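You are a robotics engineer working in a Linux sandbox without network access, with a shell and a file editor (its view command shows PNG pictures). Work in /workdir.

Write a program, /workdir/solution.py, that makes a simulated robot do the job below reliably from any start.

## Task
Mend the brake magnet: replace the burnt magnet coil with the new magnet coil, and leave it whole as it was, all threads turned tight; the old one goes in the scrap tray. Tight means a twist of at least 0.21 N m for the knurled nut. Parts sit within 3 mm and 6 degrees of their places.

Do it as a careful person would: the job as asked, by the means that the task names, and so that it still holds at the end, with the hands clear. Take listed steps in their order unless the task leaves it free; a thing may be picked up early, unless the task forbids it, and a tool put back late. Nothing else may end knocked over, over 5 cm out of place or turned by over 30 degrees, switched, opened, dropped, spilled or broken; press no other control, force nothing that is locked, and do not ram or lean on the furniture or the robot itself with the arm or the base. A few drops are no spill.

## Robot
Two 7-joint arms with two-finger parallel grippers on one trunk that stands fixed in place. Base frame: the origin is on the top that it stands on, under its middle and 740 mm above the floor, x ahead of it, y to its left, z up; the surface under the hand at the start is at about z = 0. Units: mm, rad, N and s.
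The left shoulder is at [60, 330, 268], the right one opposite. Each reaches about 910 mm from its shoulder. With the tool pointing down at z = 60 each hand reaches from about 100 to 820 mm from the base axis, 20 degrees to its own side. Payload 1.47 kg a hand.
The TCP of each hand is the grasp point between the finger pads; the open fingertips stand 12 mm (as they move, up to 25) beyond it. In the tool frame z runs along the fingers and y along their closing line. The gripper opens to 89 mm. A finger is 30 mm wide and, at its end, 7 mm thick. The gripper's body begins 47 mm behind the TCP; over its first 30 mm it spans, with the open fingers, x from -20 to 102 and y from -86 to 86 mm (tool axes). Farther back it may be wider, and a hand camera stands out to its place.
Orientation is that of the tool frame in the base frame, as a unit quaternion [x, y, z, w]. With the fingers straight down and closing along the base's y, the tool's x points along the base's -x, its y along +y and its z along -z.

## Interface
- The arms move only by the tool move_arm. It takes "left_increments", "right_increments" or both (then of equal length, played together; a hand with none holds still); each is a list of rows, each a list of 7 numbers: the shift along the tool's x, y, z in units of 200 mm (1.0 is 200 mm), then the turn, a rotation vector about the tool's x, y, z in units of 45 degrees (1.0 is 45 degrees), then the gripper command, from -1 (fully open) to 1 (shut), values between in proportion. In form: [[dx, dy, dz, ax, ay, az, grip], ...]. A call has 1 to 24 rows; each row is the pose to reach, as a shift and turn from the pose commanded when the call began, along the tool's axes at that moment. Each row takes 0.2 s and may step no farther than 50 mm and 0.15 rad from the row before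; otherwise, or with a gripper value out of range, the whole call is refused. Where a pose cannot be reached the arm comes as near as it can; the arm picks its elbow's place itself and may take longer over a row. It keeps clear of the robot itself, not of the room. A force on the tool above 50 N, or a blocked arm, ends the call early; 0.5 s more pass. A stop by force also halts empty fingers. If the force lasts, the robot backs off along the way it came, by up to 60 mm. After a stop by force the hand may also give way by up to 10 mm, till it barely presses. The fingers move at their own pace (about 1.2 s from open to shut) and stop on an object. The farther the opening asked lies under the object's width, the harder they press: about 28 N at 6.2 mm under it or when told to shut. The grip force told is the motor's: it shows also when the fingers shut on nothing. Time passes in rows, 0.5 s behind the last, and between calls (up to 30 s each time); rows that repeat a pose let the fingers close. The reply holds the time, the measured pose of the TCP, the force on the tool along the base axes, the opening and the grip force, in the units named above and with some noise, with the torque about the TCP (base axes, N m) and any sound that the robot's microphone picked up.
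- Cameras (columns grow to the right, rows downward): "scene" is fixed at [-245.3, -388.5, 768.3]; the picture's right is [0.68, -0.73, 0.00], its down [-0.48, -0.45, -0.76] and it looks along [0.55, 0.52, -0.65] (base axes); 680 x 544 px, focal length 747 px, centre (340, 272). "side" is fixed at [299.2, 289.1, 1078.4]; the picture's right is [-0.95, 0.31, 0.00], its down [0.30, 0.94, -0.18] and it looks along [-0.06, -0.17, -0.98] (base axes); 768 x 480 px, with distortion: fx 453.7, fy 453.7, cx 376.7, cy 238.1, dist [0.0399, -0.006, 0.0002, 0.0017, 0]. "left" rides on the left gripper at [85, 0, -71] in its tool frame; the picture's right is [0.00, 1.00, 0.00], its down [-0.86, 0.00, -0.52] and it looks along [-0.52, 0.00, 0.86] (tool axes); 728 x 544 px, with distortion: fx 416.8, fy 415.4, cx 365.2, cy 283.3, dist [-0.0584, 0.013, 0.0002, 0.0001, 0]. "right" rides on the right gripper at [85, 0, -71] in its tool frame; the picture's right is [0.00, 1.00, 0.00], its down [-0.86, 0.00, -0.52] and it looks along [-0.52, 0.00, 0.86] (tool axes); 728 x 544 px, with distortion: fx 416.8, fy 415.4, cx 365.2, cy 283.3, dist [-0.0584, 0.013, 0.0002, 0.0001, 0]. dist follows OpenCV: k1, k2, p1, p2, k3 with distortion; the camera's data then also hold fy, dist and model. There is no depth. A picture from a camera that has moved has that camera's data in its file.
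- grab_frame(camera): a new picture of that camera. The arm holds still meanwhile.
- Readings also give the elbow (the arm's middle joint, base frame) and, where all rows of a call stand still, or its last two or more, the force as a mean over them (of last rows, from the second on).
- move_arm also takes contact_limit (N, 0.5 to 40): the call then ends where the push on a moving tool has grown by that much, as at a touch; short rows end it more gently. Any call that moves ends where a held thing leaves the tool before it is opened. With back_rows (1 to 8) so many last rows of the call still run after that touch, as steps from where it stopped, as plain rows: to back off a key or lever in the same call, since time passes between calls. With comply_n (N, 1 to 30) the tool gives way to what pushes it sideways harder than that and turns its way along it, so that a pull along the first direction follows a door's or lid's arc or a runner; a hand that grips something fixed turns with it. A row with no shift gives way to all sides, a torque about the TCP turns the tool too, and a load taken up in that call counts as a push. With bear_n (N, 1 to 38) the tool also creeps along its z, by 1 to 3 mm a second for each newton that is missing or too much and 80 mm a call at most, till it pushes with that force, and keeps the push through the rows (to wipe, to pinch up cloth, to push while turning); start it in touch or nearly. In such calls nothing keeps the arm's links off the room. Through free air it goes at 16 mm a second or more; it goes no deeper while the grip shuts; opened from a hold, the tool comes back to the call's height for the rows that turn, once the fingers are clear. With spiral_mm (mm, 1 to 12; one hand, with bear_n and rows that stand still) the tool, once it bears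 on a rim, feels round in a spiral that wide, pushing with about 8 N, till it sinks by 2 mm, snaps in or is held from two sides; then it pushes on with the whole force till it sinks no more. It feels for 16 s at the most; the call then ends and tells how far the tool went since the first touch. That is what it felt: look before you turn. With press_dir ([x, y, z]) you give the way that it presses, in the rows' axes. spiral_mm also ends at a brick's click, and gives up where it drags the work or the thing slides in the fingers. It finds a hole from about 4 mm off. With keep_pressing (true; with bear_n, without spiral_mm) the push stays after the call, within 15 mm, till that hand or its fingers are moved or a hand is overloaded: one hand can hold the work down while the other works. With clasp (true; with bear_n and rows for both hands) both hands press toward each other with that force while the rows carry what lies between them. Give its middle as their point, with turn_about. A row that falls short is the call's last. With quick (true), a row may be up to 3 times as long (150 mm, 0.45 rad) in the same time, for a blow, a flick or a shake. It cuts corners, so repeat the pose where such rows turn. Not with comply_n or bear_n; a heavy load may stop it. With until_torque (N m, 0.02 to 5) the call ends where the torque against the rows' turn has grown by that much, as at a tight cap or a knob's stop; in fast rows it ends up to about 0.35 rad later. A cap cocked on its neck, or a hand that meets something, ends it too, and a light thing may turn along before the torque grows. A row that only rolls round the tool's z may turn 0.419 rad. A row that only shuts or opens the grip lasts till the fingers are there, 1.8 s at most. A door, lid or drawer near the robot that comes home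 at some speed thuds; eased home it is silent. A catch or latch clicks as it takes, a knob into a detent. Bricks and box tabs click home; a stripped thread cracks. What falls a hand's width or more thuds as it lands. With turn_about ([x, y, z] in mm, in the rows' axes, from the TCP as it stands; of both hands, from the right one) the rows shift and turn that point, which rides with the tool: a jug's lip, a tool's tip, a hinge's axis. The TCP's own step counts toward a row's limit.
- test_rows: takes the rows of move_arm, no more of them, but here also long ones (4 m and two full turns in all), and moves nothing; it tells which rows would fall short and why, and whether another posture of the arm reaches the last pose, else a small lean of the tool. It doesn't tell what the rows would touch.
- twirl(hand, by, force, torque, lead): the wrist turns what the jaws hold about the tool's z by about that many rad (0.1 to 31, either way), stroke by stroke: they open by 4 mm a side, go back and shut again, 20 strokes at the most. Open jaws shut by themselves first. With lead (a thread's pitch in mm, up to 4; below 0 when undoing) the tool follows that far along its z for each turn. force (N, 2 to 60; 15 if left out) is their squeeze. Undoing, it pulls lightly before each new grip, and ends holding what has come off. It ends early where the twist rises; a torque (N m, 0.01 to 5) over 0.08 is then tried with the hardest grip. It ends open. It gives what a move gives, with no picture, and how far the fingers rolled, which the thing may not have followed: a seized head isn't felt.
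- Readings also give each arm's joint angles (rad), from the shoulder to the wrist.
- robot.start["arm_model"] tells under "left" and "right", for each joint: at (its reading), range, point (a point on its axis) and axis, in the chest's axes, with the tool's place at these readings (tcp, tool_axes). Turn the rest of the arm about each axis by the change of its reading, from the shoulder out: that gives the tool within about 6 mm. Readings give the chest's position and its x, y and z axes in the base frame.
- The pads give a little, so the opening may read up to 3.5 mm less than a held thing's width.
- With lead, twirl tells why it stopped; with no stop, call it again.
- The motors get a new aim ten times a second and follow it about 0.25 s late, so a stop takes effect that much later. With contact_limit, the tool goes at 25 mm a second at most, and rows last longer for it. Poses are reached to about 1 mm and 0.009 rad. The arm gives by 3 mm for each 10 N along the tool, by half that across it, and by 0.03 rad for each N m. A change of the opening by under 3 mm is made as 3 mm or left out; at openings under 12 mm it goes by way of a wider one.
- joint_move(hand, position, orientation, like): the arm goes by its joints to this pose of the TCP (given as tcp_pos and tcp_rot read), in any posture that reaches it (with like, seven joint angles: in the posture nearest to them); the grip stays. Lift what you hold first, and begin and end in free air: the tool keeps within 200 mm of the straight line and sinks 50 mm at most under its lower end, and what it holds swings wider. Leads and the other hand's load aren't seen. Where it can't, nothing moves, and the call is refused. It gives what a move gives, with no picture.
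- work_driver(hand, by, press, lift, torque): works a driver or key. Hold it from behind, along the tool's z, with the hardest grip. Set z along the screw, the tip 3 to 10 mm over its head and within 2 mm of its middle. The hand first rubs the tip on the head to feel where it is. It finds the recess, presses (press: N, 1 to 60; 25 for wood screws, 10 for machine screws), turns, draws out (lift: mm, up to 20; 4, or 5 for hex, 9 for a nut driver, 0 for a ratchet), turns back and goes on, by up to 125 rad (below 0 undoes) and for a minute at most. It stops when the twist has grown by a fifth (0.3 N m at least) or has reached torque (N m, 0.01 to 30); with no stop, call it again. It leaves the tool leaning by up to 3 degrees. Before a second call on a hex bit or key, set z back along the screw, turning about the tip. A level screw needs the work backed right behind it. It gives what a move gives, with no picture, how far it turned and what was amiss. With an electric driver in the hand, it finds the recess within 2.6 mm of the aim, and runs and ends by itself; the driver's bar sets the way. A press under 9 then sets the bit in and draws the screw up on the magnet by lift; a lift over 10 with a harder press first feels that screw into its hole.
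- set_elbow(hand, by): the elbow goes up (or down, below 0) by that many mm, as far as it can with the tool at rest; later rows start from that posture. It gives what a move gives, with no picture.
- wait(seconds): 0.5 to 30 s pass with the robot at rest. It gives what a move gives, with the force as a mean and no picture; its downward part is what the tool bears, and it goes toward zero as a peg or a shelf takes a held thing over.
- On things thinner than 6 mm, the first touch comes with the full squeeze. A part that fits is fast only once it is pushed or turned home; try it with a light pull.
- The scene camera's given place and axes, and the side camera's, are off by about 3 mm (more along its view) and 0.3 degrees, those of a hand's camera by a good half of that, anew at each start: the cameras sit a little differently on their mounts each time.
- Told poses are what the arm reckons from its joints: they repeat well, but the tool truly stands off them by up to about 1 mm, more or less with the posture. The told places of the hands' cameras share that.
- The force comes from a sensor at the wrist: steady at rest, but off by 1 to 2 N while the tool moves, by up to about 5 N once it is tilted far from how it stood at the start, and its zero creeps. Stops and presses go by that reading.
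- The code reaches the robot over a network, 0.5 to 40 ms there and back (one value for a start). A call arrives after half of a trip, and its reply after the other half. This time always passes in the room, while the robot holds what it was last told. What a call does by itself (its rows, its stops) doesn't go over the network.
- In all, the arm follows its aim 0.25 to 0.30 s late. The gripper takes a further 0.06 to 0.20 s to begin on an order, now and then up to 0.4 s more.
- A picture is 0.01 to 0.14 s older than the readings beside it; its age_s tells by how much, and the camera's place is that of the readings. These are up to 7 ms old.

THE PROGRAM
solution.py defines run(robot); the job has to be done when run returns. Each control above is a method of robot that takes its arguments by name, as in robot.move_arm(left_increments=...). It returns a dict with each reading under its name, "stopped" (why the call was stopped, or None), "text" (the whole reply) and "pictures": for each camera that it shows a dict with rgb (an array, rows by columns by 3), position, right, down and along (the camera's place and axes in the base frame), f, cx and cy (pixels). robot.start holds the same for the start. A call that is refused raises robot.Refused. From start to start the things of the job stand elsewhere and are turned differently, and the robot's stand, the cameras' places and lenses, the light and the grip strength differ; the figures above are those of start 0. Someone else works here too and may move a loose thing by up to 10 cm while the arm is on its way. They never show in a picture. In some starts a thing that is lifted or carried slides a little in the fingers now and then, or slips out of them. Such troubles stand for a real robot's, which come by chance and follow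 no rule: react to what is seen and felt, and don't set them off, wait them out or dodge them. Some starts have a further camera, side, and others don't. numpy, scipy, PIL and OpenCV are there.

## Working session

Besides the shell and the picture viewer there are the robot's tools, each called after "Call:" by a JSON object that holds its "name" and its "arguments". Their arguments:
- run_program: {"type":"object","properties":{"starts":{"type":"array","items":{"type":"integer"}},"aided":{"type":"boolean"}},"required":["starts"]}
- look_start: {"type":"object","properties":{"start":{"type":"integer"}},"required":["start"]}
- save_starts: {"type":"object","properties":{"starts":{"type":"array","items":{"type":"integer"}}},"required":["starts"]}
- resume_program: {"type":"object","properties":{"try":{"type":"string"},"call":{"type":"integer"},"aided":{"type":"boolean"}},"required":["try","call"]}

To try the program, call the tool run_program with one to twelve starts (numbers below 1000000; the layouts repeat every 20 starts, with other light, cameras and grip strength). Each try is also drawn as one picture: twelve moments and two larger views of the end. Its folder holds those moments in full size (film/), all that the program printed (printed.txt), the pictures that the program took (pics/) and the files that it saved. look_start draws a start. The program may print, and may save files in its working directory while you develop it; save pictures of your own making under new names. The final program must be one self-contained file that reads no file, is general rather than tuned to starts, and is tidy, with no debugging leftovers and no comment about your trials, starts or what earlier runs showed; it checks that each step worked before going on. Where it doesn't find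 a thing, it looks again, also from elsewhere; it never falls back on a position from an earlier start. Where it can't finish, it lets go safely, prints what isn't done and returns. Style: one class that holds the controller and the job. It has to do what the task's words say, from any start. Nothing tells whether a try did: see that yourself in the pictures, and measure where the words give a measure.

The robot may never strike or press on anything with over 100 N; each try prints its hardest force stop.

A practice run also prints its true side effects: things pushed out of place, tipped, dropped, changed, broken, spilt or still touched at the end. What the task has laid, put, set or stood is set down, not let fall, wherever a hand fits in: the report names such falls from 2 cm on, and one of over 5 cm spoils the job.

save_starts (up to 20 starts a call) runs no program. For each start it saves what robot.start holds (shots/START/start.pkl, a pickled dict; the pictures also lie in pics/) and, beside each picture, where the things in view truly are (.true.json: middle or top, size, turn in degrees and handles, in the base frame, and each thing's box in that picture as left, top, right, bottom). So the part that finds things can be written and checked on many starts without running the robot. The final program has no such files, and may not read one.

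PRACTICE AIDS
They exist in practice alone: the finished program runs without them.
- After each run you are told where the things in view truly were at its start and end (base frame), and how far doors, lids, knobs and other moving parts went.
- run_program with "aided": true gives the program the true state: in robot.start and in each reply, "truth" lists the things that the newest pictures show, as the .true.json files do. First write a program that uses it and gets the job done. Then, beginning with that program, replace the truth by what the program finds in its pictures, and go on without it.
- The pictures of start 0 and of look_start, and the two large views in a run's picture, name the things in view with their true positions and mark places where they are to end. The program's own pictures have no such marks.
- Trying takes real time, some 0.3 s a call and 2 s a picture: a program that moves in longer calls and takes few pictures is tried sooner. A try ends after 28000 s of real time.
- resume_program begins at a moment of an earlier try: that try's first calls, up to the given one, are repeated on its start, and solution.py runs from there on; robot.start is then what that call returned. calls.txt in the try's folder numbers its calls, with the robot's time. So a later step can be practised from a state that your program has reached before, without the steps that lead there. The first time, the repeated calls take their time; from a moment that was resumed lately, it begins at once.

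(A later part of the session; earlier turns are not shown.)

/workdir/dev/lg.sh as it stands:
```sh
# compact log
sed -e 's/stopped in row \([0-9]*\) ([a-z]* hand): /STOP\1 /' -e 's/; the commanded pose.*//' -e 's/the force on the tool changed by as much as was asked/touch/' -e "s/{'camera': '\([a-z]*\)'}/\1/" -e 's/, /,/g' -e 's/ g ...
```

Call:
{"name": "run_program", "arguments": {"starts": [40,45,47], "aided": true}}

```text
start 40: the program ran to its end; ended at 914 s after 577 calls; force stops 0; side effects: none; picture: runs/034_start40/film.png
truly, at the start (base frame, mm): magnet coil middle [334.0, 75.0, 24.0], turned 144.0 degrees; keeper bar middle [245.0, 100.0, 94.0], turned -90.0 degrees; knurled nut middle [245.0, 100.0, 109.0], turned -90.0 degrees; burnt magnet coil middle [245.0, 100.0, 58.0], turned -90.0 degrees; scrap tray top [250.0, -150.0, 4.0], turned -90.0 degrees; leaflet middle [621.0, 258.0, 133.0], turned -90.0 degrees; scrap tray middle [250.0, -150.0, 15.0], turned -90.0 degrees; brake motor middle [598.0, -270.0, 82.0], turned -82.0 degrees
truly, at the end (base frame, mm): magnet coil middle [245.0, 100.0, 58.0], turned 90.0 degrees; keeper bar middle [245.0, 100.0, 94.0], turned -90.0 degrees; knurled nut middle [245.0, 100.0, 109.0], turned -90.0 degrees; burnt magnet coil middle [258.0, -150.0, 28.0], turned -90.0 degrees; scrap tray top [250.0, -150.0, 4.0], turned -90.0 degrees; scrap tray middle [250.0, -150.0, 15.0], turned -90.0 degrees
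INJECT knurled nut [ 18.91  15.21 245.99]
trying again: the knurled nut slipped out of the fingers
INJECT keeper bar [ 41.41  36.39 169.99]
trying again: the keeper bar slipped out of the fingers
INJECT burnt coil [ 14.46 -52.62 178.17]
trying again: the burnt coil slipped out of the fingers
trying again: the keeper bar was missed
the nut took a twist of 0.31 N m

start 45: the program ran to its end; ended at 1255 s after 861 calls; force stops 0; side effects: none; picture: runs/034_start45/film.png
truly, at the start (base frame, mm): magnet coil middle [198.0, 236.0, 24.0], turned -90.0 degrees; keeper bar middle [145.0, 100.0, 94.0], turned -90.0 degrees; knurled nut middle [145.0, 100.0, 109.0], turned -90.0 degrees; burnt magnet coil middle [145.0, 100.0, 58.0], turned -90.0 degrees; scrap tray top [150.0, -150.0, 4.0], turned -90.0 degrees; leaflet middle [528.0, 92.0, 133.0], turned -91.0 degrees; brake motor middle [498.0, -270.0, 82.0], turned -82.0 degrees; hook-up chart middle [796.0, -140.0, 183.0], turned 90.0 degrees
truly, at the end (base frame, mm): magnet coil middle [145.0, 100.0, 58.0], turned 90.0 degrees; keeper bar middle [355.0, 63.0, 17.0], turned -110.0 degrees; knurled nut middle [246.0, 117.0, 7.0], turned -43.0 degrees; burnt magnet coil middle [157.0, -142.0, 28.0], turned 91.0 degrees; scrap tray top [149.0, -158.0, 4.0], turned -89.0 degrees; leaflet middle [528.0, 92.0, 133.0], turned -91.0 degrees; scrap tray middle [149.0, -158.0, 15.0], turned -89.0 degrees
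INJECT knurled nut [ 22.16   2.57 170.43]
trying again: the knurled nut slipped out of the fingers
INJECT keeper bar [ 27.96  -9.05 169.99]
trying again: the keeper bar slipped out of the fingers
INJECT burnt coil [ 13.54 -56.22 178.99]
trying again: the burnt coil slipped out of the fingers
MOVED scrap tray ([150.0, -150.0, 15.0], -90.0, 0) ([149.0, -158.0, 15.0], -89.0, 0) by call 192
trying again: the arm did not get where it was sent
trying again: the new coil slipped out of the fingers
INJECT new coil [ 35.21  36.57 173.74]
trying again: the new coil slipped out of the fingers
trying again: the keeper bar was missed
trying again: the keeper bar slipped out of the fingers
stopped: the keeper bar was not found
not done: put the keeper bar back; screw the nut on tight

start 47: the program ran to its end; ended at 621 s after 375 calls; force stops 0; side effects: none; picture: runs/034_start47/film.png
truly, at the start (base frame, mm): magnet coil middle [285.0, 183.0, 24.0], turned -139.0 degrees; keeper bar middle [195.0, 50.0, 94.0], turned -90.0 degrees; knurled nut middle [195.0, 50.0, 109.0], turned -90.0 degrees; burnt magnet coil middle [195.0, 50.0, 58.0], turned -90.0 degrees; scrap tray top [200.0, -200.0, 4.0], turned -90.0 degrees; leaflet middle [495.0, 166.0, 133.0], turned -88.0 degrees; scrap tray middle [200.0, -200.0, 15.0], turned -90.0 degrees; brake motor middle [548.0, -320.0, 82.0], turned -82.0 degrees
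truly, at the end (base frame, mm): magnet coil middle [195.0, 50.0, 58.0], turned -90.0 degrees; keeper bar middle [195.0, 50.0, 94.0], turned -90.0 degrees; knurled nut middle [195.0, 50.0, 109.0], turned 62.0 degrees; burnt magnet coil middle [208.0, -181.0, 28.0], turned -90.0 degrees; scrap tray top [200.0, -200.0, 4.0], turned -90.0 degrees; leaflet middle [495.0, 166.0, 133.0], turned -88.0 degrees; scrap tray middle [200.0, -200.0, 15.0], turned -90.0 degrees
INJECT knurled nut [ 27.48   2.87 246.  ]
trying again: the knurled nut slipped out of the fingers
trying again: the knurled nut slipped out of the fingers
INJECT keeper bar [ 51.   -30.68 170.  ]
trying again: the keeper bar slipped out of the fingers
the nut took a twist of 0.31 N m
```

```bash
cd /workdir; sh dev/lg.sh runs/034_start45 190 | grep -v -e ' test ' | awk '/keeper bar was missed/{f=1} f' | head -150
```

```text
trying again: the keeper bar was missed
  .427 567s r jaws<stand_clear n1 p=[322.4,2.4,170.4] yaw=60.3 t=0 F=[0.0,0.0,-0.7] Tz=0.01 w=62.1 q3=0.2
  .428 568s r slide<rise_to<stand_clear n2 p=[322.6,2.3,195.0] yaw=60.3 t=0 F=[-0.2,0.6,-1.3] Tz=0.01 w=62.1 q3=0.2
looking for the keeper bar
  .429 569s r jaws<look_round<search<locate n1 p=[322.6,2.3,194.9] yaw=60.3 t=0 F=[-0.1,0.4,-1.2] Tz=0.01 w=88.8 q3=0.2
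  .431 574s r travel<look_from<look_round<search n19 p=[201.7,-45.4,179.3] yaw=202.0 t=0 F=[-0.1,-0.1,-1.0] Tz=0.01 w=88.8 q3=-0.0
  .432 pic right picture<look_from<look_round<search
   TRUE {'name': 'keeper bar','centre': [379.0,70.0,8.0],'yaw': -118.0,'tilt': 0,'foot_top_z': [0.0,16.0]}
  .434 576s r travel<look_from<look_round<search n8 p=[267.4,46.3,230.4] yaw=141.4 t=0 F=[-0.2,0.2,-0.5] Tz=0.01 w=88.8 q3=0.1
  .435 pic right picture<look_from<look_round<search
   TRUE {'name': 'keeper bar','centre': [379.0,70.0,8.0],'yaw': -118.0,'tilt': 0,'foot_top_z': [0.0,16.0]}
  .437 579s r travel<look_from<look_round<search n10 p=[325.9,23.1,300.1] yaw=81.6 t=0 F=[-0.2,0.3,-1.0] Tz=0.01 w=88.8 q3=0.1
  .438 pic right picture<look_from<look_round<search
   TRUE {'name': 'keeper bar','centre': [379.0,70.0,8.0],'yaw': -118.0,'tilt': 0,'foot_top_z': [0.0,16.0]}
  .440 581s r travel<look_from<look_round<search n8 p=[341.2,10.9,300.2] yaw=21.6 t=0 F=[-0.1,0.1,-0.7] Tz=0.01 w=88.8 q3=0.1
  .441 pic right picture<look_from<look_round<search
   TRUE {'name': 'keeper bar','centre': [379.0,70.0,8.0],'yaw': -118.0,'tilt': 0,'foot_top_z': [0.0,16.0]}
  .443 583s r travel<look_from<look_round<search n8 p=[338.4,-9.7,300.1] yaw=-38.3 t=0 F=[-0.5,0.2,-0.5] Tz=0.01 w=88.8 q3=0.1
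  .444 pic right picture<look_from<look_round<search
   TRUE {'name': 'keeper bar','centre': [379.0,70.0,8.0],'yaw': -118.0,'tilt': 0,'foot_top_z': [0.0,16.0]}
  .446 586s r travel<look_from<look_round<search n8 p=[312.6,-66.8,230.5] yaw=261.9 t=0 F=[-0.1,0.2,-0.4] Tz=0.0 w=88.8 q3=0.2
  .447 pic right picture<look_from<look_round<search
   TRUE {'name': 'keeper bar','centre': [379.0,70.0,8.0],'yaw': -118.0,'tilt': 0,'foot_top_z': [0.0,16.0]}
   candidate [379.16  68.79   9.01] [ 0. -0.  1.] True 0.84
       level [379.51  68.96   8.02] 0.84
   found [379.51  68.96   8.02] [ 0. -0.  1.] 0.9693322173691749
   grip right [-36.1    0.    22.75   3.11  -0.     0.41] 34.0 False 6.742973781133566
  .449 593s r jaws<approach<pick<fetch n1 p=[312.6,-66.8,230.5] yaw=262.1 t=0 F=[0.0,0.1,-0.6] Tz=0.01 w=48.0 q3=0.2
  .450 598s r travel<approach<pick<fetch n20 p=[340.2,-8.4,234.0] yaw=34.4 t=12 F=[-0.3,-0.1,-0.6] Tz=0.01 w=48.0 q3=0.0
  .451 600s r travel<approach<pick<fetch n6 p=[345.4,3.5,170.6] yaw=62.1 t=15 F=[-0.3,-0.1,0.0] Tz=0.0 w=48.0 q3=-0.1
  .452 pic right picture<approach<pick<fetch
  .453 601s r travel<approach<pick<fetch n1 p=[345.9,4.7,170.5] yaw=62.6 t=15 F=[-0.3,0.1,-0.6] Tz=0.0 w=48.0 q3=-0.1
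  .454 607s r slide<pick<fetch<bring_over_stud n24 p=[362.3,35.7,36.6] yaw=62.6 t=15 F=[-0.6,0.2,-0.5] Tz=-0.01 w=48.0 q3=-0.0
  .455 608s r slide<pick<fetch<bring_over_stud n1 p=[362.1,37.3,30.6] yaw=62.8 t=15 F=[-0.5,-0.1,-0.4] Tz=-0.01 w=48.0 q3=-0.0
  .456 609s r jaws<pick<fetch<bring_over_stud n1 p=[362.3,37.5,31.0] yaw=62.8 t=15 F=[-2.1,0.4,-0.4] Tz=0.16 w=33.9 q3=-0.0
  .458 611s r slide<lift<pick<fetch n12 p=[362.8,37.4,135.1] yaw=62.6 t=15 F=[-0.4,0.0,-0.6] Tz=0.0 w=0.0 q3=-0.1 STOP10 the held thing left the tool
trying again: the keeper bar slipped out of the fingers
  .459 612s r jaws<stand_clear n1 p=[362.8,37.4,135.0] yaw=62.6 t=15 F=[-0.4,0.1,-0.5] Tz=0.0 w=14.1 q3=-0.1
  .460 613s r slide<rise_to<stand_clear n2 p=[362.2,36.9,170.2] yaw=62.6 t=15 F=[-0.5,0.4,-0.5] Tz=-0.02 w=14.1 q3=-0.1
looking for the keeper bar
  .461 615s r jaws<look_round<search<locate n1 p=[362.6,37.1,170.2] yaw=62.6 t=15 F=[-0.3,0.4,-0.3] Tz=0.0 w=88.8 q3=-0.1
  .463 618s r slide<travel<look_from<look_round n12 p=[362.6,37.5,203.6] yaw=62.6 t=15 F=[0.1,0.0,-0.8] Tz=0.0 w=88.8 q3=-0.1
  .464 623s r travel<look_from<look_round<search n20 p=[277.5,26.8,303.5] yaw=175.0 t=3 F=[-0.3,0.6,-0.6] Tz=0.01 w=88.8 q3=-0.1
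  .465 624s r travel<look_from<look_round<search n7 p=[258.7,22.4,180.3] yaw=201.6 t=0 F=[-0.3,0.2,-0.4] Tz=0.01 w=88.8 q3=-0.2
  .466 pic right picture<look_from<look_round<search
   TRUE {'name': 'keeper bar','centre': [355.0,63.0,17.0],'yaw': -110.0,'tilt': 90,'foot_top_z': [0.0,34.0]}
  .468 627s r travel<look_from<look_round<search n8 p=[325.3,113.3,229.0] yaw=141.0 t=0 F=[0.1,-0.2,-0.5] Tz=0.01 w=88.8 q3=-0.1
  .469 pic right picture<look_from<look_round<search
   TRUE {'name': 'keeper bar','centre': [355.0,63.0,17.0],'yaw': -110.0,'tilt': 90,'foot_top_z': [0.0,34.0]}
  .471 630s r travel<look_from<look_round<search n11 p=[383.3,89.6,299.8] yaw=81.4 t=0 F=[0.0,0.4,-0.8] Tz=0.01 w=88.8 q3=-0.3
  .472 pic right picture<look_from<look_round<search
   TRUE {'name': 'keeper bar','centre': [355.0,63.0,17.0],'yaw': -110.0,'tilt': 90,'foot_top_z': [0.0,34.0]}
  .474 632s r travel<look_from<look_round<search n10 p=[398.2,77.3,300.4] yaw=21.3 t=0 F=[-0.1,0.2,-0.3] Tz=0.02 w=88.8 q3=-0.4
  .475 pic right picture<look_from<look_round<search
   TRUE {'name': 'keeper bar','centre': [355.0,63.0,17.0],'yaw': -110.0,'tilt': 90,'foot_top_z': [0.0,34.0]}
  .477 635s r travel<look_from<look_round<search n10 p=[394.8,57.7,300.6] yaw=-38.6 t=0 F=[0.0,0.4,-0.4] Tz=0.02 w=88.8 q3=-0.4
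  .478 pic right picture<look_from<look_round<search
   TRUE {'name': 'keeper bar','centre': [355.0,63.0,17.0],'yaw': -110.0,'tilt': 90,'foot_top_z': [0.0,34.0]}
  .480 638s r travel<look_from<look_round<search n10 p=[376.3,50.2,300.7] yaw=261.4 t=0 F=[0.0,0.1,-0.2] Tz=0.01 w=88.8 q3=-0.4
  .481 pic right picture<look_from<look_round<search
   TRUE {'name': 'keeper bar','centre': [355.0,63.0,17.0],'yaw': -110.0,'tilt': 90,'foot_top_z': [0.0,34.0]}
   candidate [448.19 -54.13   3.51] [-0.23 -0.01  0.97] False 0.0
       level [445.89 -55.38   8.  ] 0.0
   candidate [494.54 -59.96   4.71] [-0.05 -0.    1.  ] True 0.0
       level [494.04 -61.4    8.  ] 0.0
   candidate [523.01 -25.01   7.1 ] [-0.01 -0.    1.  ] False 0.0
       level [522.48 -24.78   8.  ] 0.0
   candidate [495.42 -31.12  87.91] [-0.35  0.01  0.93] False 0.0
   candidate [350.35  24.58  93.89] [ 0.03 -0.03  1.  ] False 0.0
   candidate [493.86 -29.66  91.37] [-0.15  0.01  0.99] False 0.03
   candidate [495.03 -59.04  59.15] [-0.99  0.16  0.03] False 0.0
   candidate [210.93 -89.99  63.64] [-0.99 -0.13  0.04] True 0.0
   candidate [357.48  63.48  46.66] [-0.93  0.38 -0.03] False 0.0
   candidate [343.85  60.12  23.67] [ 1.   -0.02 -0.01] False 0.0
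   candidate [343.94  65.39  18.55] [ 1.   -0.02 -0.01] False 0.0
   candidate [396.92   6.2   58.89] [-0.43 -0.9  -0.06] False 0.0
   candidate [352.55  78.27  23.62] [ 0.71 -0.71  0.  ] False 0.0
   candidate [355.26  63.75  51.29] [-0.94  0.35 -0.06] False 0.0
   candidate [367.76  94.42  85.19] [ 0.02 -1.    0.01] False 0.0
   candidate [392.24  34.34 103.89] [-0.93 -0.37 -0.02] False 0.0
   candidate [482.88 129.63 -17.8 ] [-0.04 -1.   -0.03] False 0.0
   candidate [417.13  90.11 -28.83] [-0.92  0.4  -0.07] False 0.0
   candidate [459.29 119.45   6.4 ] [-0.41 -0.91 -0.  ] False 0.0
   candidate [438.32 125.13  66.11] [-0.73 -0.68 -0.01] False 0.0
  .482 669s r jaws<survey<search<locate n1 p=[376.2,50.2,300.5] yaw=261.5 t=0 F=[0.0,0.1,-0.4] Tz=0.01 w=88.8 q3=-0.4
  .484 673s r travel<survey<search<locate n20 p=[310.1,29.0,323.2] yaw=45.8 t=0 F=[-0.4,0.0,-0.3] Tz=0.0 w=88.8 q3=-0.3
  .485 678s r travel<survey<search<locate n19 p=[250.6,-0.1,345.2] yaw=190.0 t=0 F=[-0.3,0.7,-0.2] Tz=0.0 w=88.8 q3=-0.5
  .486 pic right picture<survey<search<locate
  .488 679s r travel<survey<search<locate n0 p=[250.2,-0.1,344.4] yaw=189.9 t=0 F=[-0.7,0.4,-0.5] Tz=0.01 w=88.8 q3=-0.1 right hand out of reach,approached as far as the arm can: row 1
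  .490 681s r travel<survey<search<locate n5 p=[240.2,189.5,345.4] yaw=212.0 t=0 F=[-0.4,0.2,-0.8] Tz=0.01 w=88.8 q3=-0.1
  .491 pic right picture<survey<search<locate
  .494 686s r travel<survey<search<locate n16 p=[269.6,200.2,344.8] yaw=90.0 t=0 F=[0.1,0.3,-0.3] Tz=0.01 w=88.8 q3=-0.3
  .495 pic right picture<survey<search<locate
  .498 689s r travel<survey<search<locate n11 p=[350.2,189.8,344.5] yaw=10.0 t=0 F=[-0.3,0.8,-0.2] Tz=0.01 w=88.8 q3=-0.5
  .499 pic right picture<survey<search<locate
  .501 690s r travel<survey<search<locate n0 p=[349.9,189.9,344.5] yaw=10.2 t=0 F=[-0.6,0.4,-0.4] Tz=0.01 w=88.8 q3=-0.5 right hand out of reach,approached as far as the arm can: row 1
  .502 692s r travel<survey<search<locate n7 p=[259.8,129.7,344.3] yaw=-40.1 t=0 F=[-0.6,0.3,-0.3] Tz=0.0 w=88.8 q3=-0.6
  .503 pic right picture<survey<search<locate
  .505 693s r travel<survey<search<locate n0 p=[259.9,129.8,344.7] yaw=-39.9 t=0 F=[-0.5,0.2,-0.6] Tz=0.01 w=88.8 q3=-0.6 right hand out of reach,approached as far as the arm can: row 1
  .506 695s r travel<survey<search<locate n7 p=[379.6,-80.5,344.6] yaw=0.5 t=0 F=[0.0,0.0,-0.6] Tz=0.01 w=88.8 q3=-0.8
  .507 pic right picture<survey<search<locate
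  .509 696s r travel<survey<search<locate n0 p=[380.3,-79.5,345.2] yaw=0.3 t=0 F=[-0.2,-0.1,-0.3] Tz=0.01 w=88.8 q3=-0.7 right hand out of reach,approached as far as the arm can: row 1
  .510 699s r travel<survey<search<locate n12 p=[269.4,-109.6,345.1] yaw=90.2 t=0 F=[0.2,0.6,-0.5] Tz=0.01 w=88.8 q3=-0.6
  .511 pic right picture<survey<search<locate
  .512 pic scene picture<survey<search<locate
  .513 pic side picture<survey<search<locate
  .514 721s r jaws<look_round<search<locate n1 p=[269.8,-110.1,344.9] yaw=89.8 t=0 F=[-0.3,0.3,-0.5] Tz=0.02 w=88.8 q3=-0.6
  .521 723s r travel<look_from<look_round<search n0 p=[269.7,-109.8,345.0] yaw=89.8 t=0 F=[-0.4,0.1,-0.7] Tz=0.01 w=88.8 q3=-0.3 right hand out of reach,approached as far as the arm can: row
  .522 724s r travel<look_from<look_round<search n6 p=[131.3,-160.7,179.8] yaw=76.2 t=0 F=[-0.5,-0.1,-0.2] Tz=0.01 w=88.8 q3=-0.0
  .523 pic right picture<look_from<look_round<search
   TRUE {'name': 'keeper bar','centre': [355.0,63.0,17.0],'yaw': -110.0,'tilt': 90,'foot_top_z': [0.0,34.0]}
  .525 727s r travel<look_from<look_round<search n8 p=[167.0,-268.3,230.5] yaw=16.2 t=0 F=[-0.3,0.5,-0.6] Tz=0.01 w=88.8 q3=-0.1
  .526 pic right picture<look_from<look_round<search
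   TRUE {'name': 'keeper bar','centre': [355.0,63.0,17.0],'yaw': -110.0,'tilt': 90,'foot_top_z': [0.0,34.0]}
   candidate [  74.14 -283.46   24.27] [-0.18  0.93  0.33] False 0.0
   candidate [ 106.42 -275.74   78.91] [-0.3  -0.21  0.93] False 0.0
   candidate [ 181.78 -278.29   79.19] [ 0.07 -0.34  0.94] False 0.0
   candidate [ 206.07 -346.03   12.8 ] [0.72 0.69 0.02] False 0.0
   candidate [ 199.21 -360.72    5.33] [0.92 0.38 0.  ] False 0.0
   candidate [ 182.93 -288.53   76.28] [-0.12 -0.28  0.95] False 0.0
  .530 758s r jaws<look_round<search<locate n1 p=[166.9,-268.1,230.2] yaw=16.4 t=0 F=[-0.3,0.2,-0.6] Tz=0.01 w=88.8 q3=-0.1
  .534 762s r travel<look_from<look_round<search n20 p=[154.4,-412.6,305.7] yaw=239.3 t=0 F=[-0.8,0.8,-0.4] Tz=0.01 w=88.8 q3=-0.1
  .535 767s r travel<look_from<look_round<search n19 p=[11.8,-448.2,300.5] yaw=102.2 t=0 F=[-0.3,0.1,-0.5] Tz=0.02 w=88.8 q3=-0.1
  .536 pic right picture<look_from<look_round<search
   TRUE {'name': 'keeper bar','centre': [355.0,63.0,17.0],'yaw': -110.0,'tilt': 90,'foot_top_z': [0.0,34.0]}
  .538 769s r travel<look_from<look_round<search n8 p=[-50.3,-446.8,230.0] yaw=162.5 t=0 F=[-0.5,0.2,-0.2] Tz=0.01 w=88.8 q3=-0.4
  .539 pic right picture<look_from<look_round<search
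   TRUE {'name': 'keeper bar','centre': [355.0,63.0,17.0],'yaw': -110.0,'tilt': 90,'foot_top_z': [0.0,34.0]}
  .541 772s r travel<look_from<look_round<search n8 p=[-80.0,-555.5,180.9] yaw=222.5 t=0 F=[0.0,0.4,-0.4] Tz=0.01 w=88.8 q3=-0.7
  .542 pic right picture<look_from<look_round<search
   TRUE {'name': 'keeper bar','centre': [355.0,63.0,17.0],'yaw': -110.0,'tilt': 90,'foot_top_z': [0.0,34.0]}
  .544 773s r travel<look_from<look_round<search n0 p=[-80.1,-555.5,180.4] yaw=222.5 t=0 F=[-0.5,0.3,-0.6] Tz=0.01 w=88.8 q3=-0.1 right hand out of reach,approached as far as the arm can: ro
  .545 776s r travel<look_from<look_round<search n11 p=[19.8,-487.0,299.7] yaw=-77.4 t=0 F=[-0.7,0.3,-1.0] Tz=0.01 w=88.8 q3=-0.1
  .546 pic right picture<look_from<look_round<search
   TRUE {'name': 'keeper bar','centre': [355.0,63.0,17.0],'yaw': -110.0,'tilt': 90,'foot_top_z': [0.0,34.0]}
  .548 778s r travel<look_from<look_round<search n8 p=[34.8,-473.8,300.2] yaw=-17.7 t=0 F=[-0.5,0.4,-0.3] Tz=0.01 w=88.8 q3=-0.2
  .549 pic right picture<look_from<look_round<search
   TRUE {'name': 'keeper bar','centre': [355.0,63.0,17.0],'yaw': -110.0,'tilt': 90,'foot_top_z': [0.0,34.0]}
  .552 781s r travel<look_from<look_round<search n8 p=[31.2,-454.8,299.6] yaw=42.3 t=0 F=[-0.2,0.2,-0.2] Tz=0.02 w=88.8 q3=-0.3
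  .553 pic right picture<look_from<look_round<search
   TRUE {'name': 'keeper bar','centre': [355.0,63.0,17.0],'yaw': -110.0,'tilt': 90,'foot_top_z': [0.0,34.0]}
   candidate [ -50.78 -542.11   19.79] [ 0.02 -1.    0.03] True 0.0
   candidate [  93.35 -540.49   21.4 ] [-0.01 -1.   -0.01] False 0.0
   candidate [  85.03 -545.71   24.4 ] [-0.05 -1.   -0.01] False 0.03
   candidate [ 174.57 -402.19   30.32] [-0.41  0.91 -0.02] False 0.0
   candidate [ 160.53 -397.5    37.43] [-0.08  0.87  0.49] False 0.0
   candidate [ 181.43 -407.61   23.23] [ 0.83 -0.43  0.35] False 0.0
   candidate [ 170.05 -404.68   34.59] [ 0.03 -1.    0.03] False 0.0
  .554 812s r jaws<look_round<search<locate n1 p=[31.4,-455.0,299.8] yaw=42.2 t=0 F=[-0.5,0.3,-0.2] Tz=0.02 w=88.8 q3=-0.3
  .563 813s r jaws<look_round<search<locate n1 p=[31.4,-455.0,299.8] yaw=42.2 t=0 F=[-0.7,0.4,-0.3] Tz=0.01 w=88.8 q3=-0.3
```

View /workdir/runs/034_start45/film.png

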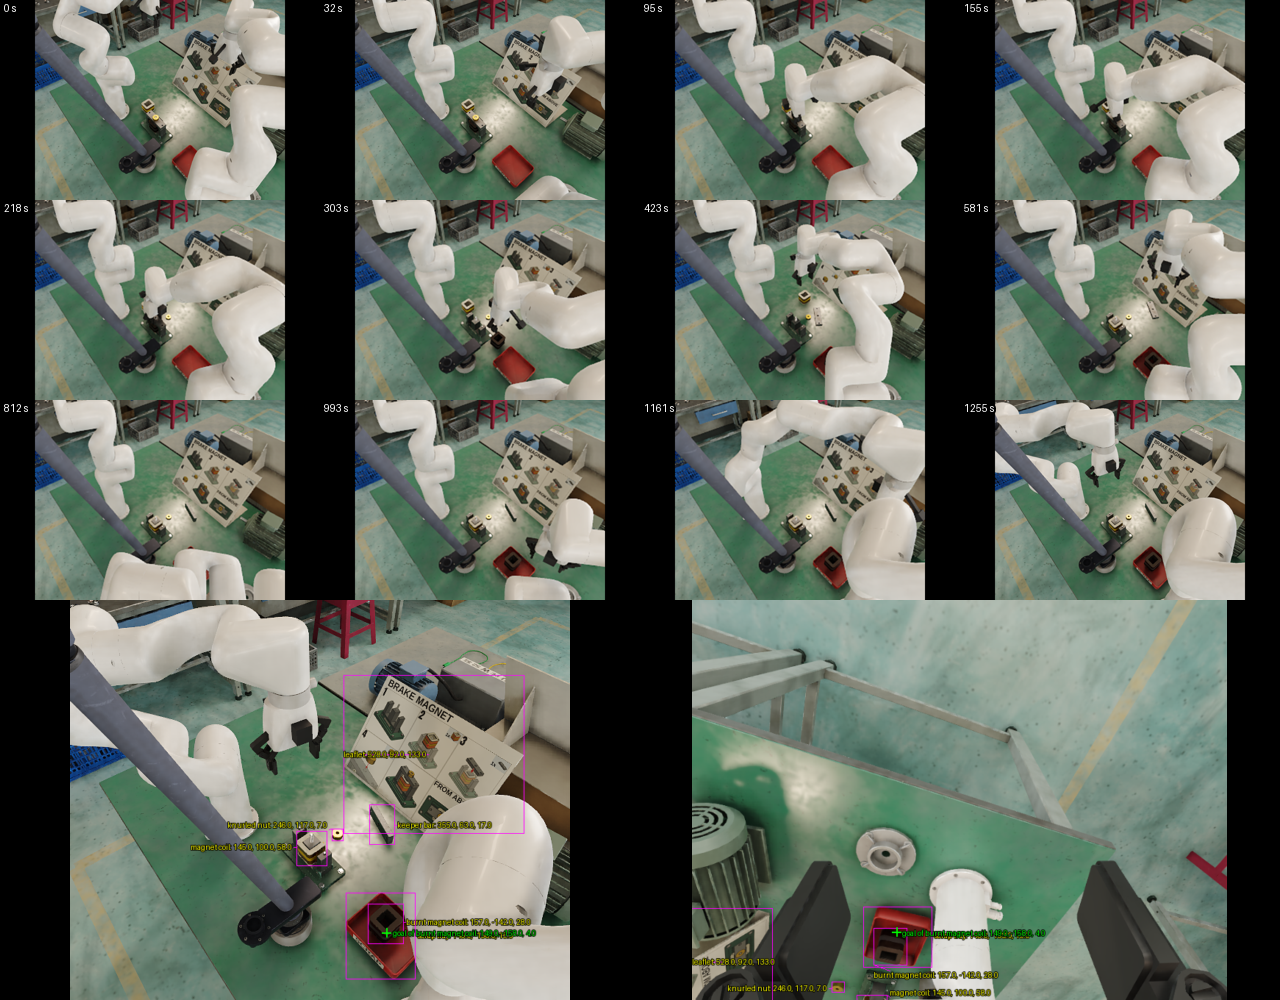

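```bash
cd /workdir; cat dev/crop.py; cat dev/off.py; cat dev/t_make.py; cat dev/groups.py; W=150 python3 dev/crop.py runs/034_start45 '(355,63,17)' 466 469 472 475 478 481
```

```text
exec(open('/workdir/dev/off.py').read())
run=sys.argv[1]; c=np.array(eval(sys.argv[2]),float); ns=[int(a) for a in sys.argv[3:]]
ps=[p for p in pics(run)]
ps.sort(key=lambda p:int(p.split('/')[-1].split('_')[0]))
log=[l for l in open(f'/workdir/runs/{run}/trace.txt') if ' pic ' in l]
ps=ps[max(0,len(ps)-len(log)):]
num=[int(l.split()[0][1:]) for l in log]
import os; W=int(os.environ.get("W",200)); out=[]
for n in ns:
    v=P(ps[num.index(n)]); u,_=M.project(v,c); im=v.image.astype(np.uint8)[:,:,::-1]
    out.append(cv2.resize(cv2.getRectSubPix(im,(W,W),tuple(u.astype(float))),None,fx=300/W,fy=300/W,interpolation=cv2.INTER_CUBIC))
out+= [out[0]*0]*(-len(out)%6 if len(out)>6 else 0)
cv2.imwrite('/workdir/view/m.png',np.vstack([np.hstack(out[k:k+6]) for k in range(0,len(out),6)]))
import sys,glob,pickle,time,json
import numpy as np, cv2
from types import SimpleNamespace as NS
np.set_printoptions(precision=2,suppress=True,linewidth=200)
exec(''.join(open(f).read() for f in sorted(glob.glob('/workdir/src/[a-e]_*.py'))))
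def fresh(s=0):
    m=MagnetRepair(NS(start=pickle.load(open(f'/workdir/shots/{s%20}/start.pkl','rb')))); return m
M=fresh()
def P(path):
    d=json.load(open(path[:-4]+'.json')); d['rgb']=cv2.imread(path)[:,:,::-1]
    return M.read_picture(d,path[:-4].split('_')[-1])
def pics(run): return [p for p in sorted(glob.glob(f'/workdir/runs/{run}/pics/*.png')) if '/000_' not in p]
def S(T):
    e=Rotation.from_matrix(T[:3,:3]).as_euler('ZYX',degrees=True); return f'{T[:3,3]} {e}'
def draw(view,faces,T,sc=1,im=None):
    if im is None:
        im=cv2.cvtColor(view.image.astype(np.uint8),cv2.COLOR_RGB2BGR)
        if sc!=1: im=cv2.resize(im,None,fx=sc,fy=sc,interpolation=cv2.INTER_CUBIC)
    for f,m in faces:
        uv,_=M.project(view,moved(T@m,f.points))
        for u in uv: cv2.circle(im,tuple(((u+0.5)*sc-0.5).round().astype(int).tolist()),1,(0,0,255),-1)
    return im
I=np.eye(4)
import re
def load_run(run):
    """the offline model with the run's calibration, and its pictures by call number"""
    global M
    M=fresh(int(run.split('start')[1])); T=open(f'/workdir/runs/{run}/trace.txt').read()
    m=re.search(r' magnet \[(.*?)\] cam \[(.*?)\]',T)
    if m:
        M.magnet=screw(np.array(m[1].split(),float)); M.camera_error['right']=np.array(m[2].split(),float)/np.repeat([1,57.3],3)
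    ps=sorted(pics(run),key=lambda p:int(p.split('/')[-1].split('_')[0]))
    log=[l for l in T.split('\n') if ' pic ' in l]
    ps=ps[max(0,len(ps)-len(log)):]
    return {int(l.split()[0][1:]):(p,l.split()[3]) for p,l in zip(ps,log)}
exec(open('/workdir/dev/groups.py').read())
import time
runs=sys.argv[1:]
for run in runs:
    idx=load_run(run)
    M.open_air[:]=True
    for g in groups(run):
        views=[P(idx[n][0]) for n in g.nums]
        if g.t is None: print(run,g.part.name,'no truth'); continue
        near=np.array(g.t['centre'][:2])+np.array([25,-20]); M.lost_at[g.part.name]=pose()
        t=time.time(); q,w=M.make_out(views,g.part,near)
        print(run,g.part.name,len(views),g.t['centre'],g.t['yaw'],g.t['tilt'],'=>',None if w is None else S(w),round(q,2),f'{time.time()-t:.1f}s',flush=True)
exec(open('/workdir/dev/off.py').read())
import ast
def groups(run):
    """look_round groups of a run: (part, truth, picture numbers)"""
    out=[];cur=None
    for l in open(f'/workdir/runs/{run}/trace.txt'):
        if 'jaws<look_round' in l: cur=NS(nums=[],true={},run=run); out.append(cur)
        elif ' pic ' in l and 'look_round' in l: cur.nums.append(int(l.split()[0][1:]))
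        elif l.startswith('   TRUE {'):
            t=ast.literal_eval(l[8:]); cur.true[t['name']]=t
        if l.startswith('looking for the '): name=l[16:].strip()
        if 'jaws<look_round' in l: cur.part=[p for p in PARTS if p.name==name][0]
    for g in out: g.t=g.true.get({'burnt coil':'burnt magnet coil','new coil':'magnet coil'}.get(g.part.name,g.part.name))
    return [g for g in out if g.nums]Traceback (most recent call last):
  File "/workdir/dev/crop.py", line 5, in <module>
    log=[l for l in open(f'/workdir/runs/{run}/trace.txt') if ' pic ' in l]
                    ~~~~^^^^^^^^^^^^^^^^^^^^^^^^^^^^^^^^^^
FileNotFoundError: [Errno 2] No such file or directory: '/workdir/runs/runs/034_start45/trace.txt'
```

```bash
cd /workdir; sh dev/lg.sh runs/034_start45 190 | grep -v -e ' test ' | grep -B14 -A2 'keeper bar was missed'; sh dev/lg.sh runs/034_start40 190 | grep -v -e ' test ' | grep -B14 -A2 'keeper bar was missed'; sh dev/lg.sh runs/034_start45 190 | grep -v -e ' test ' | grep -B14 -A6 'did not get where'
```

```text
  .413 543s r travel<set_down<park<fetch n1 p=[335.7,27.4,85.9] yaw=60.2 t=3 F=[0.1,0.0,-5.1] Tz=0.01 w=33.9 q3=0.2
  .414 545s r slide<lower<set_down<park n9 p=[335.6,28.3,44.5] yaw=60.2 t=3 F=[0.0,0.4,-5.0] Tz=0.01 w=33.9 q3=0.1
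  .415 548s r slide<lower<set_down<park n13 p=[335.4,28.4,31.2] yaw=60.1 t=3 F=[-0.1,0.4,-4.8] Tz=0.01 w=33.9 q3=0.1 STOP9 touch
  .416 549s r jaws<let_go<set_down<park n1 p=[335.5,28.6,31.3] yaw=60.1 t=3 F=[-0.1,0.2,-0.9] Tz=0.0 w=47.7 q3=0.1
  .417 550s r slide<let_go<set_down<park n6 p=[331.0,21.3,170.4] yaw=60.2 t=3 F=[0.4,-0.2,-0.7] Tz=0.01 w=47.7 q3=0.2
   grip right [ 0.    0.   19.06  3.14  0.    0.  ] 34.0 True 0.04585766202403789
  .419 552s r jaws<approach<pick<fetch n1 p=[331.2,21.6,170.1] yaw=60.2 t=3 F=[0.3,-0.2,-0.7] Tz=0.01 w=47.7 q3=0.2
  .420 553s r travel<approach<pick<fetch n5 p=[320.3,0.3,170.0] yaw=59.7 t=0 F=[0.4,0.4,-0.8] Tz=0.0 w=47.7 q3=0.2
  .421 pic right picture<approach<pick<fetch
  .422 554s r travel<approach<pick<fetch n1 p=[322.6,2.9,169.8] yaw=60.3 t=0 F=[-0.1,0.0,-0.8] Tz=0.01 w=47.7 q3=0.2
  .423 561s r slide<pick<fetch<bring_over_stud n24 p=[323.1,2.9,26.9] yaw=60.3 t=0 F=[-0.2,-0.1,-0.5] Tz=0.02 w=47.7 q3=0.2
  .424 562s r jaws<pick<fetch<bring_over_stud n1 p=[323.1,3.0,27.1] yaw=60.3 t=0 F=[-0.2,0.1,-0.3] Tz=0.01 w=0.0 q3=0.2
  .425 564s r jaws<pick<fetch<bring_over_stud n1 p=[323.1,2.9,27.1] yaw=60.3 t=0 F=[-0.1,0.0,-0.5] Tz=0.02 w=48.0 q3=0.2
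  .426 566s r slide<pick<fetch<bring_over_stud n8 p=[322.3,2.3,170.2] yaw=60.3 t=0 F=[-0.2,0.1,-0.7] Tz=0.01 w=48.0 q3=0.2
trying again: the keeper bar was missed
  .427 567s r jaws<stand_clear n1 p=[322.4,2.4,170.4] yaw=60.3 t=0 F=[0.0,0.0,-0.7] Tz=0.01 w=62.1 q3=0.2
  .428 568s r slide<rise_to<stand_clear n2 p=[322.6,2.3,195.0] yaw=60.3 t=0 F=[-0.2,0.6,-1.3] Tz=0.01 w=62.1 q3=0.2
  .440 675s r jaws<let_go<put_on n1 p=[245.9,100.6,76.0] yaw=269.8 t=1 F=[-0.3,0.7,-0.1] Tz=-0.01 w=70.7 q3=0.3
  .441 676s r slide<let_go<put_on n4 p=[246.0,101.9,170.2] yaw=269.8 t=1 F=[-0.5,0.5,-0.2] Tz=0.0 w=70.7 q3=0.3
  .442 pic right picture<check_home<put_on
   home new coil [-0.27 -0.22  1.04  0.01  0.    0.  ] 0.6907767082353278
done: put the new coil on the core
   grip right [ 0.    0.   19.06  3.14  0.    0.  ] 34.0 True 0.006243651613422527
  .444 678s r jaws<approach<pick<fetch n1 p=[246.1,102.0,169.8] yaw=269.8 t=1 F=[-0.6,0.5,0.0] Tz=-0.01 w=47.5 q3=0.3
  .445 683s r travel<approach<pick<fetch n20 p=[380.2,200.8,169.8] yaw=60.1 t=0 F=[-0.8,0.5,0.0] Tz=0.0 w=48.1 q3=0.5
  .446 pic right picture<approach<pick<fetch
  .447 684s r travel<approach<pick<fetch n1 p=[380.2,199.6,169.5] yaw=60.3 t=0 F=[-0.5,0.8,0.2] Tz=-0.02 w=47.5 q3=0.5
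  .448 691s r slide<pick<fetch<bring_over_stud n24 p=[379.8,200.9,39.5] yaw=60.3 t=0 F=[-0.8,0.5,0.8] Tz=-0.02 w=47.5 q3=0.5 STOP24 touch
  .449 692s r slide<pick<fetch<bring_over_stud n5 p=[380.1,200.1,39.4] yaw=60.3 t=0 F=[-1.6,0.7,1.1] Tz=-0.02 w=48.1 q3=0.5 STOP4 touch
  .450 693s r jaws<pick<fetch<bring_over_stud n1 p=[380.3,200.0,39.6] yaw=60.3 t=0 F=[-1.1,0.8,0.7] Tz=-0.01 w=47.5 q3=0.5
  .451 694s r slide<pick<fetch<bring_over_stud n7 p=[379.3,199.8,169.5] yaw=60.3 t=0 F=[-0.6,0.6,0.0] Tz=-0.01 w=47.5 q3=0.5
trying again: the keeper bar was missed
  .452 696s r jaws<stand_clear n1 p=[380.4,200.1,169.3] yaw=60.3 t=0 F=[-0.7,0.6,0.2] Tz=-0.01 w=61.6 q3=0.5
  .453 696s r slide<rise_to<stand_clear n2 p=[380.2,200.1,195.0] yaw=60.3 t=0 F=[-0.8,0.8,0.1] Tz=-0.01 w=61.6 q3=0.5
  .231 327s r slide<let_go<set_down<scrap_old_coil n6 p=[156.5,-142.2,169.9] yaw=-88.7 t=0 F=[-0.1,0.5,-0.9] Tz=0.0 w=70.7 q3=0.1
  .233 328s r travel<look_from<look_at<find_tray n2 p=[149.3,-159.7,215.0] yaw=-89.4 t=0 F=[0.1,0.1,-1.0] Tz=0.0 w=70.7 q3=0.1
  .234 pic right picture<look_from<look_at<find_tray
   in tray [17.93 -7.36 13.  ]
done: put the burnt coil in the scrap tray
   grip right [-0.   -4.36 16.26 -2.08 -2.08 -0.27] 54.0 False 4.94062439934965
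  .249 332s r jaws<approach<pick<fetch n1 p=[149.2,-159.8,214.7] yaw=-89.4 t=0 F=[-0.2,0.2,-0.6] Tz=0.0 w=67.5 q3=0.1
  .251 336s r travel<approach<pick<fetch n20 p=[212.6,3.4,191.1] yaw=56.6 t=8 F=[-0.2,0.1,-0.5] Tz=0.0 w=67.5 q3=-0.4
  .252 341s r travel<approach<pick<fetch n20 p=[237.3,231.9,169.8] yaw=180.0 t=15 F=[0.0,-0.3,-0.6] Tz=0.0 w=67.5 q3=-0.8 right hand out of reach,approached as far as the arm can: row 20 (ro
  .253 342s r travel<approach<pick<fetch n1 p=[236.1,232.9,170.0] yaw=180.6 t=15 F=[0.0,0.1,-0.4] Tz=0.01 w=67.5 q3=-0.8
  .254 pic right picture<approach<pick<fetch
  .255 343s r travel<approach<pick<fetch n1 p=[236.5,232.7,170.0] yaw=180.4 t=15 F=[0.3,0.0,-0.8] Tz=0.01 w=67.5 q3=-0.8
  .256 344s r travel<approach<pick<fetch n1 p=[236.5,232.7,170.0] yaw=180.4 t=15 F=[0.0,0.1,-0.7] Tz=0.01 w=67.5 q3=-0.8 right hand out of reach,approached as far as the arm can: row 1 (row 
  .257 344s r travel<approach<pick<fetch n1 p=[236.5,232.7,170.0] yaw=180.4 t=15 F=[-0.1,-0.1,-0.8] Tz=0.0 w=67.5 q3=-0.8 right hand out of reach,approached as far as the arm can: row 1 (row
trying again: the arm did not get where it was sent
  .258 346s r jaws<stand_clear n1 p=[236.5,232.7,170.0] yaw=180.4 t=15 F=[0.1,-0.1,-0.7] Tz=-0.01 w=81.6 q3=-0.8
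  .259 346s r slide<rise_to<stand_clear n2 p=[236.5,232.7,170.0] yaw=180.4 t=15 F=[0.0,-0.1,-0.8] Tz=0.0 w=81.6 q3=-0.8 right hand out of reach,approached as far as the arm can: row 1 (row 1
  .270 349s r travel<swing_to<use<choose_grip n0 p=[237.0,232.6,170.2] yaw=180.5 t=15 F=[0.2,0.0,-0.3] Tz=0.01 w=81.6 q3=-0.3 right hand out of reach,approached as far as the arm can: row 1
  .272 350s r travel<swing_to<use<choose_grip n3 p=[252.8,144.0,169.9] yaw=180.4 t=15 F=[0.0,0.1,-0.5] Tz=0.01 w=81.6 q3=-0.4
  .273 353s r slide<rise_to<swing_to<use n10 p=[252.4,144.4,364.6] yaw=180.5 t=15 F=[0.0,0.0,-0.8] Tz=0.01 w=81.6 q3=-0.4
  .274 357s r swing_to<use<choose_grip<approach n0 p=[189.7,-687.6,375.4] yaw=-69.9 t=0 F=[0.0,0.2,-0.5] Tz=0.0 w=81.6 q3=0.0
```

```bash
cd /workdir; W=170 python3 dev/crop.py 034_start45 '(355,63,17)' 466 469 472 475 478 481; sh dev/lg.sh runs/034_start40 190 | grep -v -e ' test ' | grep -A25 'keeper bar was missed' | grep -e TRUE -e found | head -3;  sh dev/lg.sh runs/034_start40 190 | grep -e 'found' -e INJECT -e grip
```

```text
   TRUE {'name': 'keeper bar','centre': [375.0,146.0,8.0],'yaw': -117.0,'tilt': 180,'foot_top_z': [0.0,16.0]}
   TRUE {'name': 'keeper bar','centre': [375.0,146.0,8.0],'yaw': -117.0,'tilt': 180,'foot_top_z': [0.0,16.0]}
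   TRUE {'name': 'keeper bar','centre': [375.0,146.0,8.0],'yaw': -117.0,'tilt': 180,'foot_top_z': [0.0,16.0]}
INJECT knurled nut [ 18.91  15.21 245.99]
   found [638.78 -39.37  12.03] [-0.07 -1.    0.01] 0.22218519956240046
   grip right [ 12.   -20.78  -0.     0.52  -1.93  -1.93] 14.0 False 11.295792144608592
   found [596.37 -56.61   7.  ] [-0.  0.  1.] 1.0194962630178765
   grip right [ 0.    0.   19.06  3.14  0.    0.  ] 34.0 True 0.12906371389862745
INJECT keeper bar [ 41.41  36.39 169.99]
   found [306.89 215.27  16.64] [0.11 0.12 0.99] 0.5864548706379346
   grip right [ 0.    0.   19.06  3.14  0.    0.  ] 34.0 True 0.17461143307283558
   grip right [ 0.    0.   16.5   3.14  0.    0.  ] 57.0 True 0.12906371389862745
INJECT burnt coil [ 14.46 -52.62 178.17]
   found [268.67  39.81  93.31] [ 0.73 -0.33  0.6 ] 0.7645842783809559
   grip right [ 0.    0.   16.5   3.14  0.    0.  ] 57.0 True 3.238970485237388
  .423 642s r travel<swing_to<use<choose_grip n1 p=[250.4,-150.7,215.1] yaw=91.1 t=0 F=[-0.2,0.4,0.4] Tz=-0.02 w=70.7 q3=-2.3
  .425 649s r swing_to<use<choose_grip<approach n0 p=[328.3,-61.9,375.0] yaw=45.0 t=0 F=[-0.3,0.5,0.4] Tz=-0.02 w=70.7 q3=0.1
   grip right [-0.   -0.   16.5   0.    3.14  0.  ] 57.0 True 0.509106822124174
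   grip right [ 0.    0.   19.06  3.14  0.    0.  ] 34.0 True 0.006243651613422527
   found [374.8  145.62   8.  ] [ 0. -0.  1.] 0.6957861966856699
   grip right [ 0.    0.   19.06  3.14  0.    0.  ] 34.0 True 0.034031886505704934
   grip right [-0.    0.   19.5   3.03  0.81  0.  ] 29.0 True 0.010362211944814485
```

View /workdir/view/m.png

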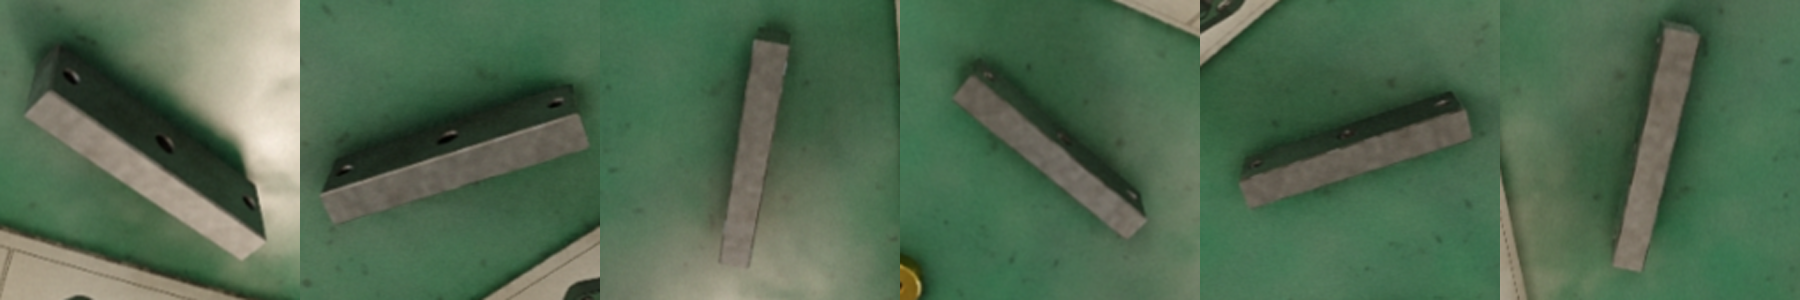

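```bash
cd /workdir; sh dev/lg.sh runs/034_start40 190 | grep -A45 'keeper bar was missed' | grep pic | head -8; W=170 python3 dev/crop.py 034_start45 '(379,70,8)' 432 435 438 441 444 447; cp view/m.png view/m1.png; N=$(sh dev/lg.sh runs/034_start40 190 | grep -A45 'keeper bar was missed' | grep 'pic right picture<look_from' | head -6 | sed 's/ *\.\([0-9]*\) .*/\1/'); W=170 python3 dev/crop.py 034_start40 '(375,146,8)' $N; python3 -c "
import cv2,numpy as np
cv2.imwrite('view/m2.png',np.vstack([cv2.imread('view/m1.png'),cv2.imread('view/m.png')]))"
```

```text
  .458 pic right picture<look_from<look_round<search
  .462 pic right picture<look_from<look_round<search
  .468 pic right picture<look_from<look_round<search
  .471 pic right picture<look_from<look_round<search
  .477 pic right picture<look_from<look_round<search
  .482 pic right picture<look_from<look_round<search
  .484 739s r jaws<approach<pick<fetch n1 p=[378.4,129.5,229.3] yaw=268.9 t=0 F=[-0.6,0.5,0.1] Tz=-0.01 w=48.3 q3=-0.4
  .485 743s r travel<approach<pick<fetch n20 p=[374.3,145.5,169.4] yaw=62.9 t=0 F=[-0.5,0.5,0.2] Tz=-0.01 w=48.3 q3=0.0
```

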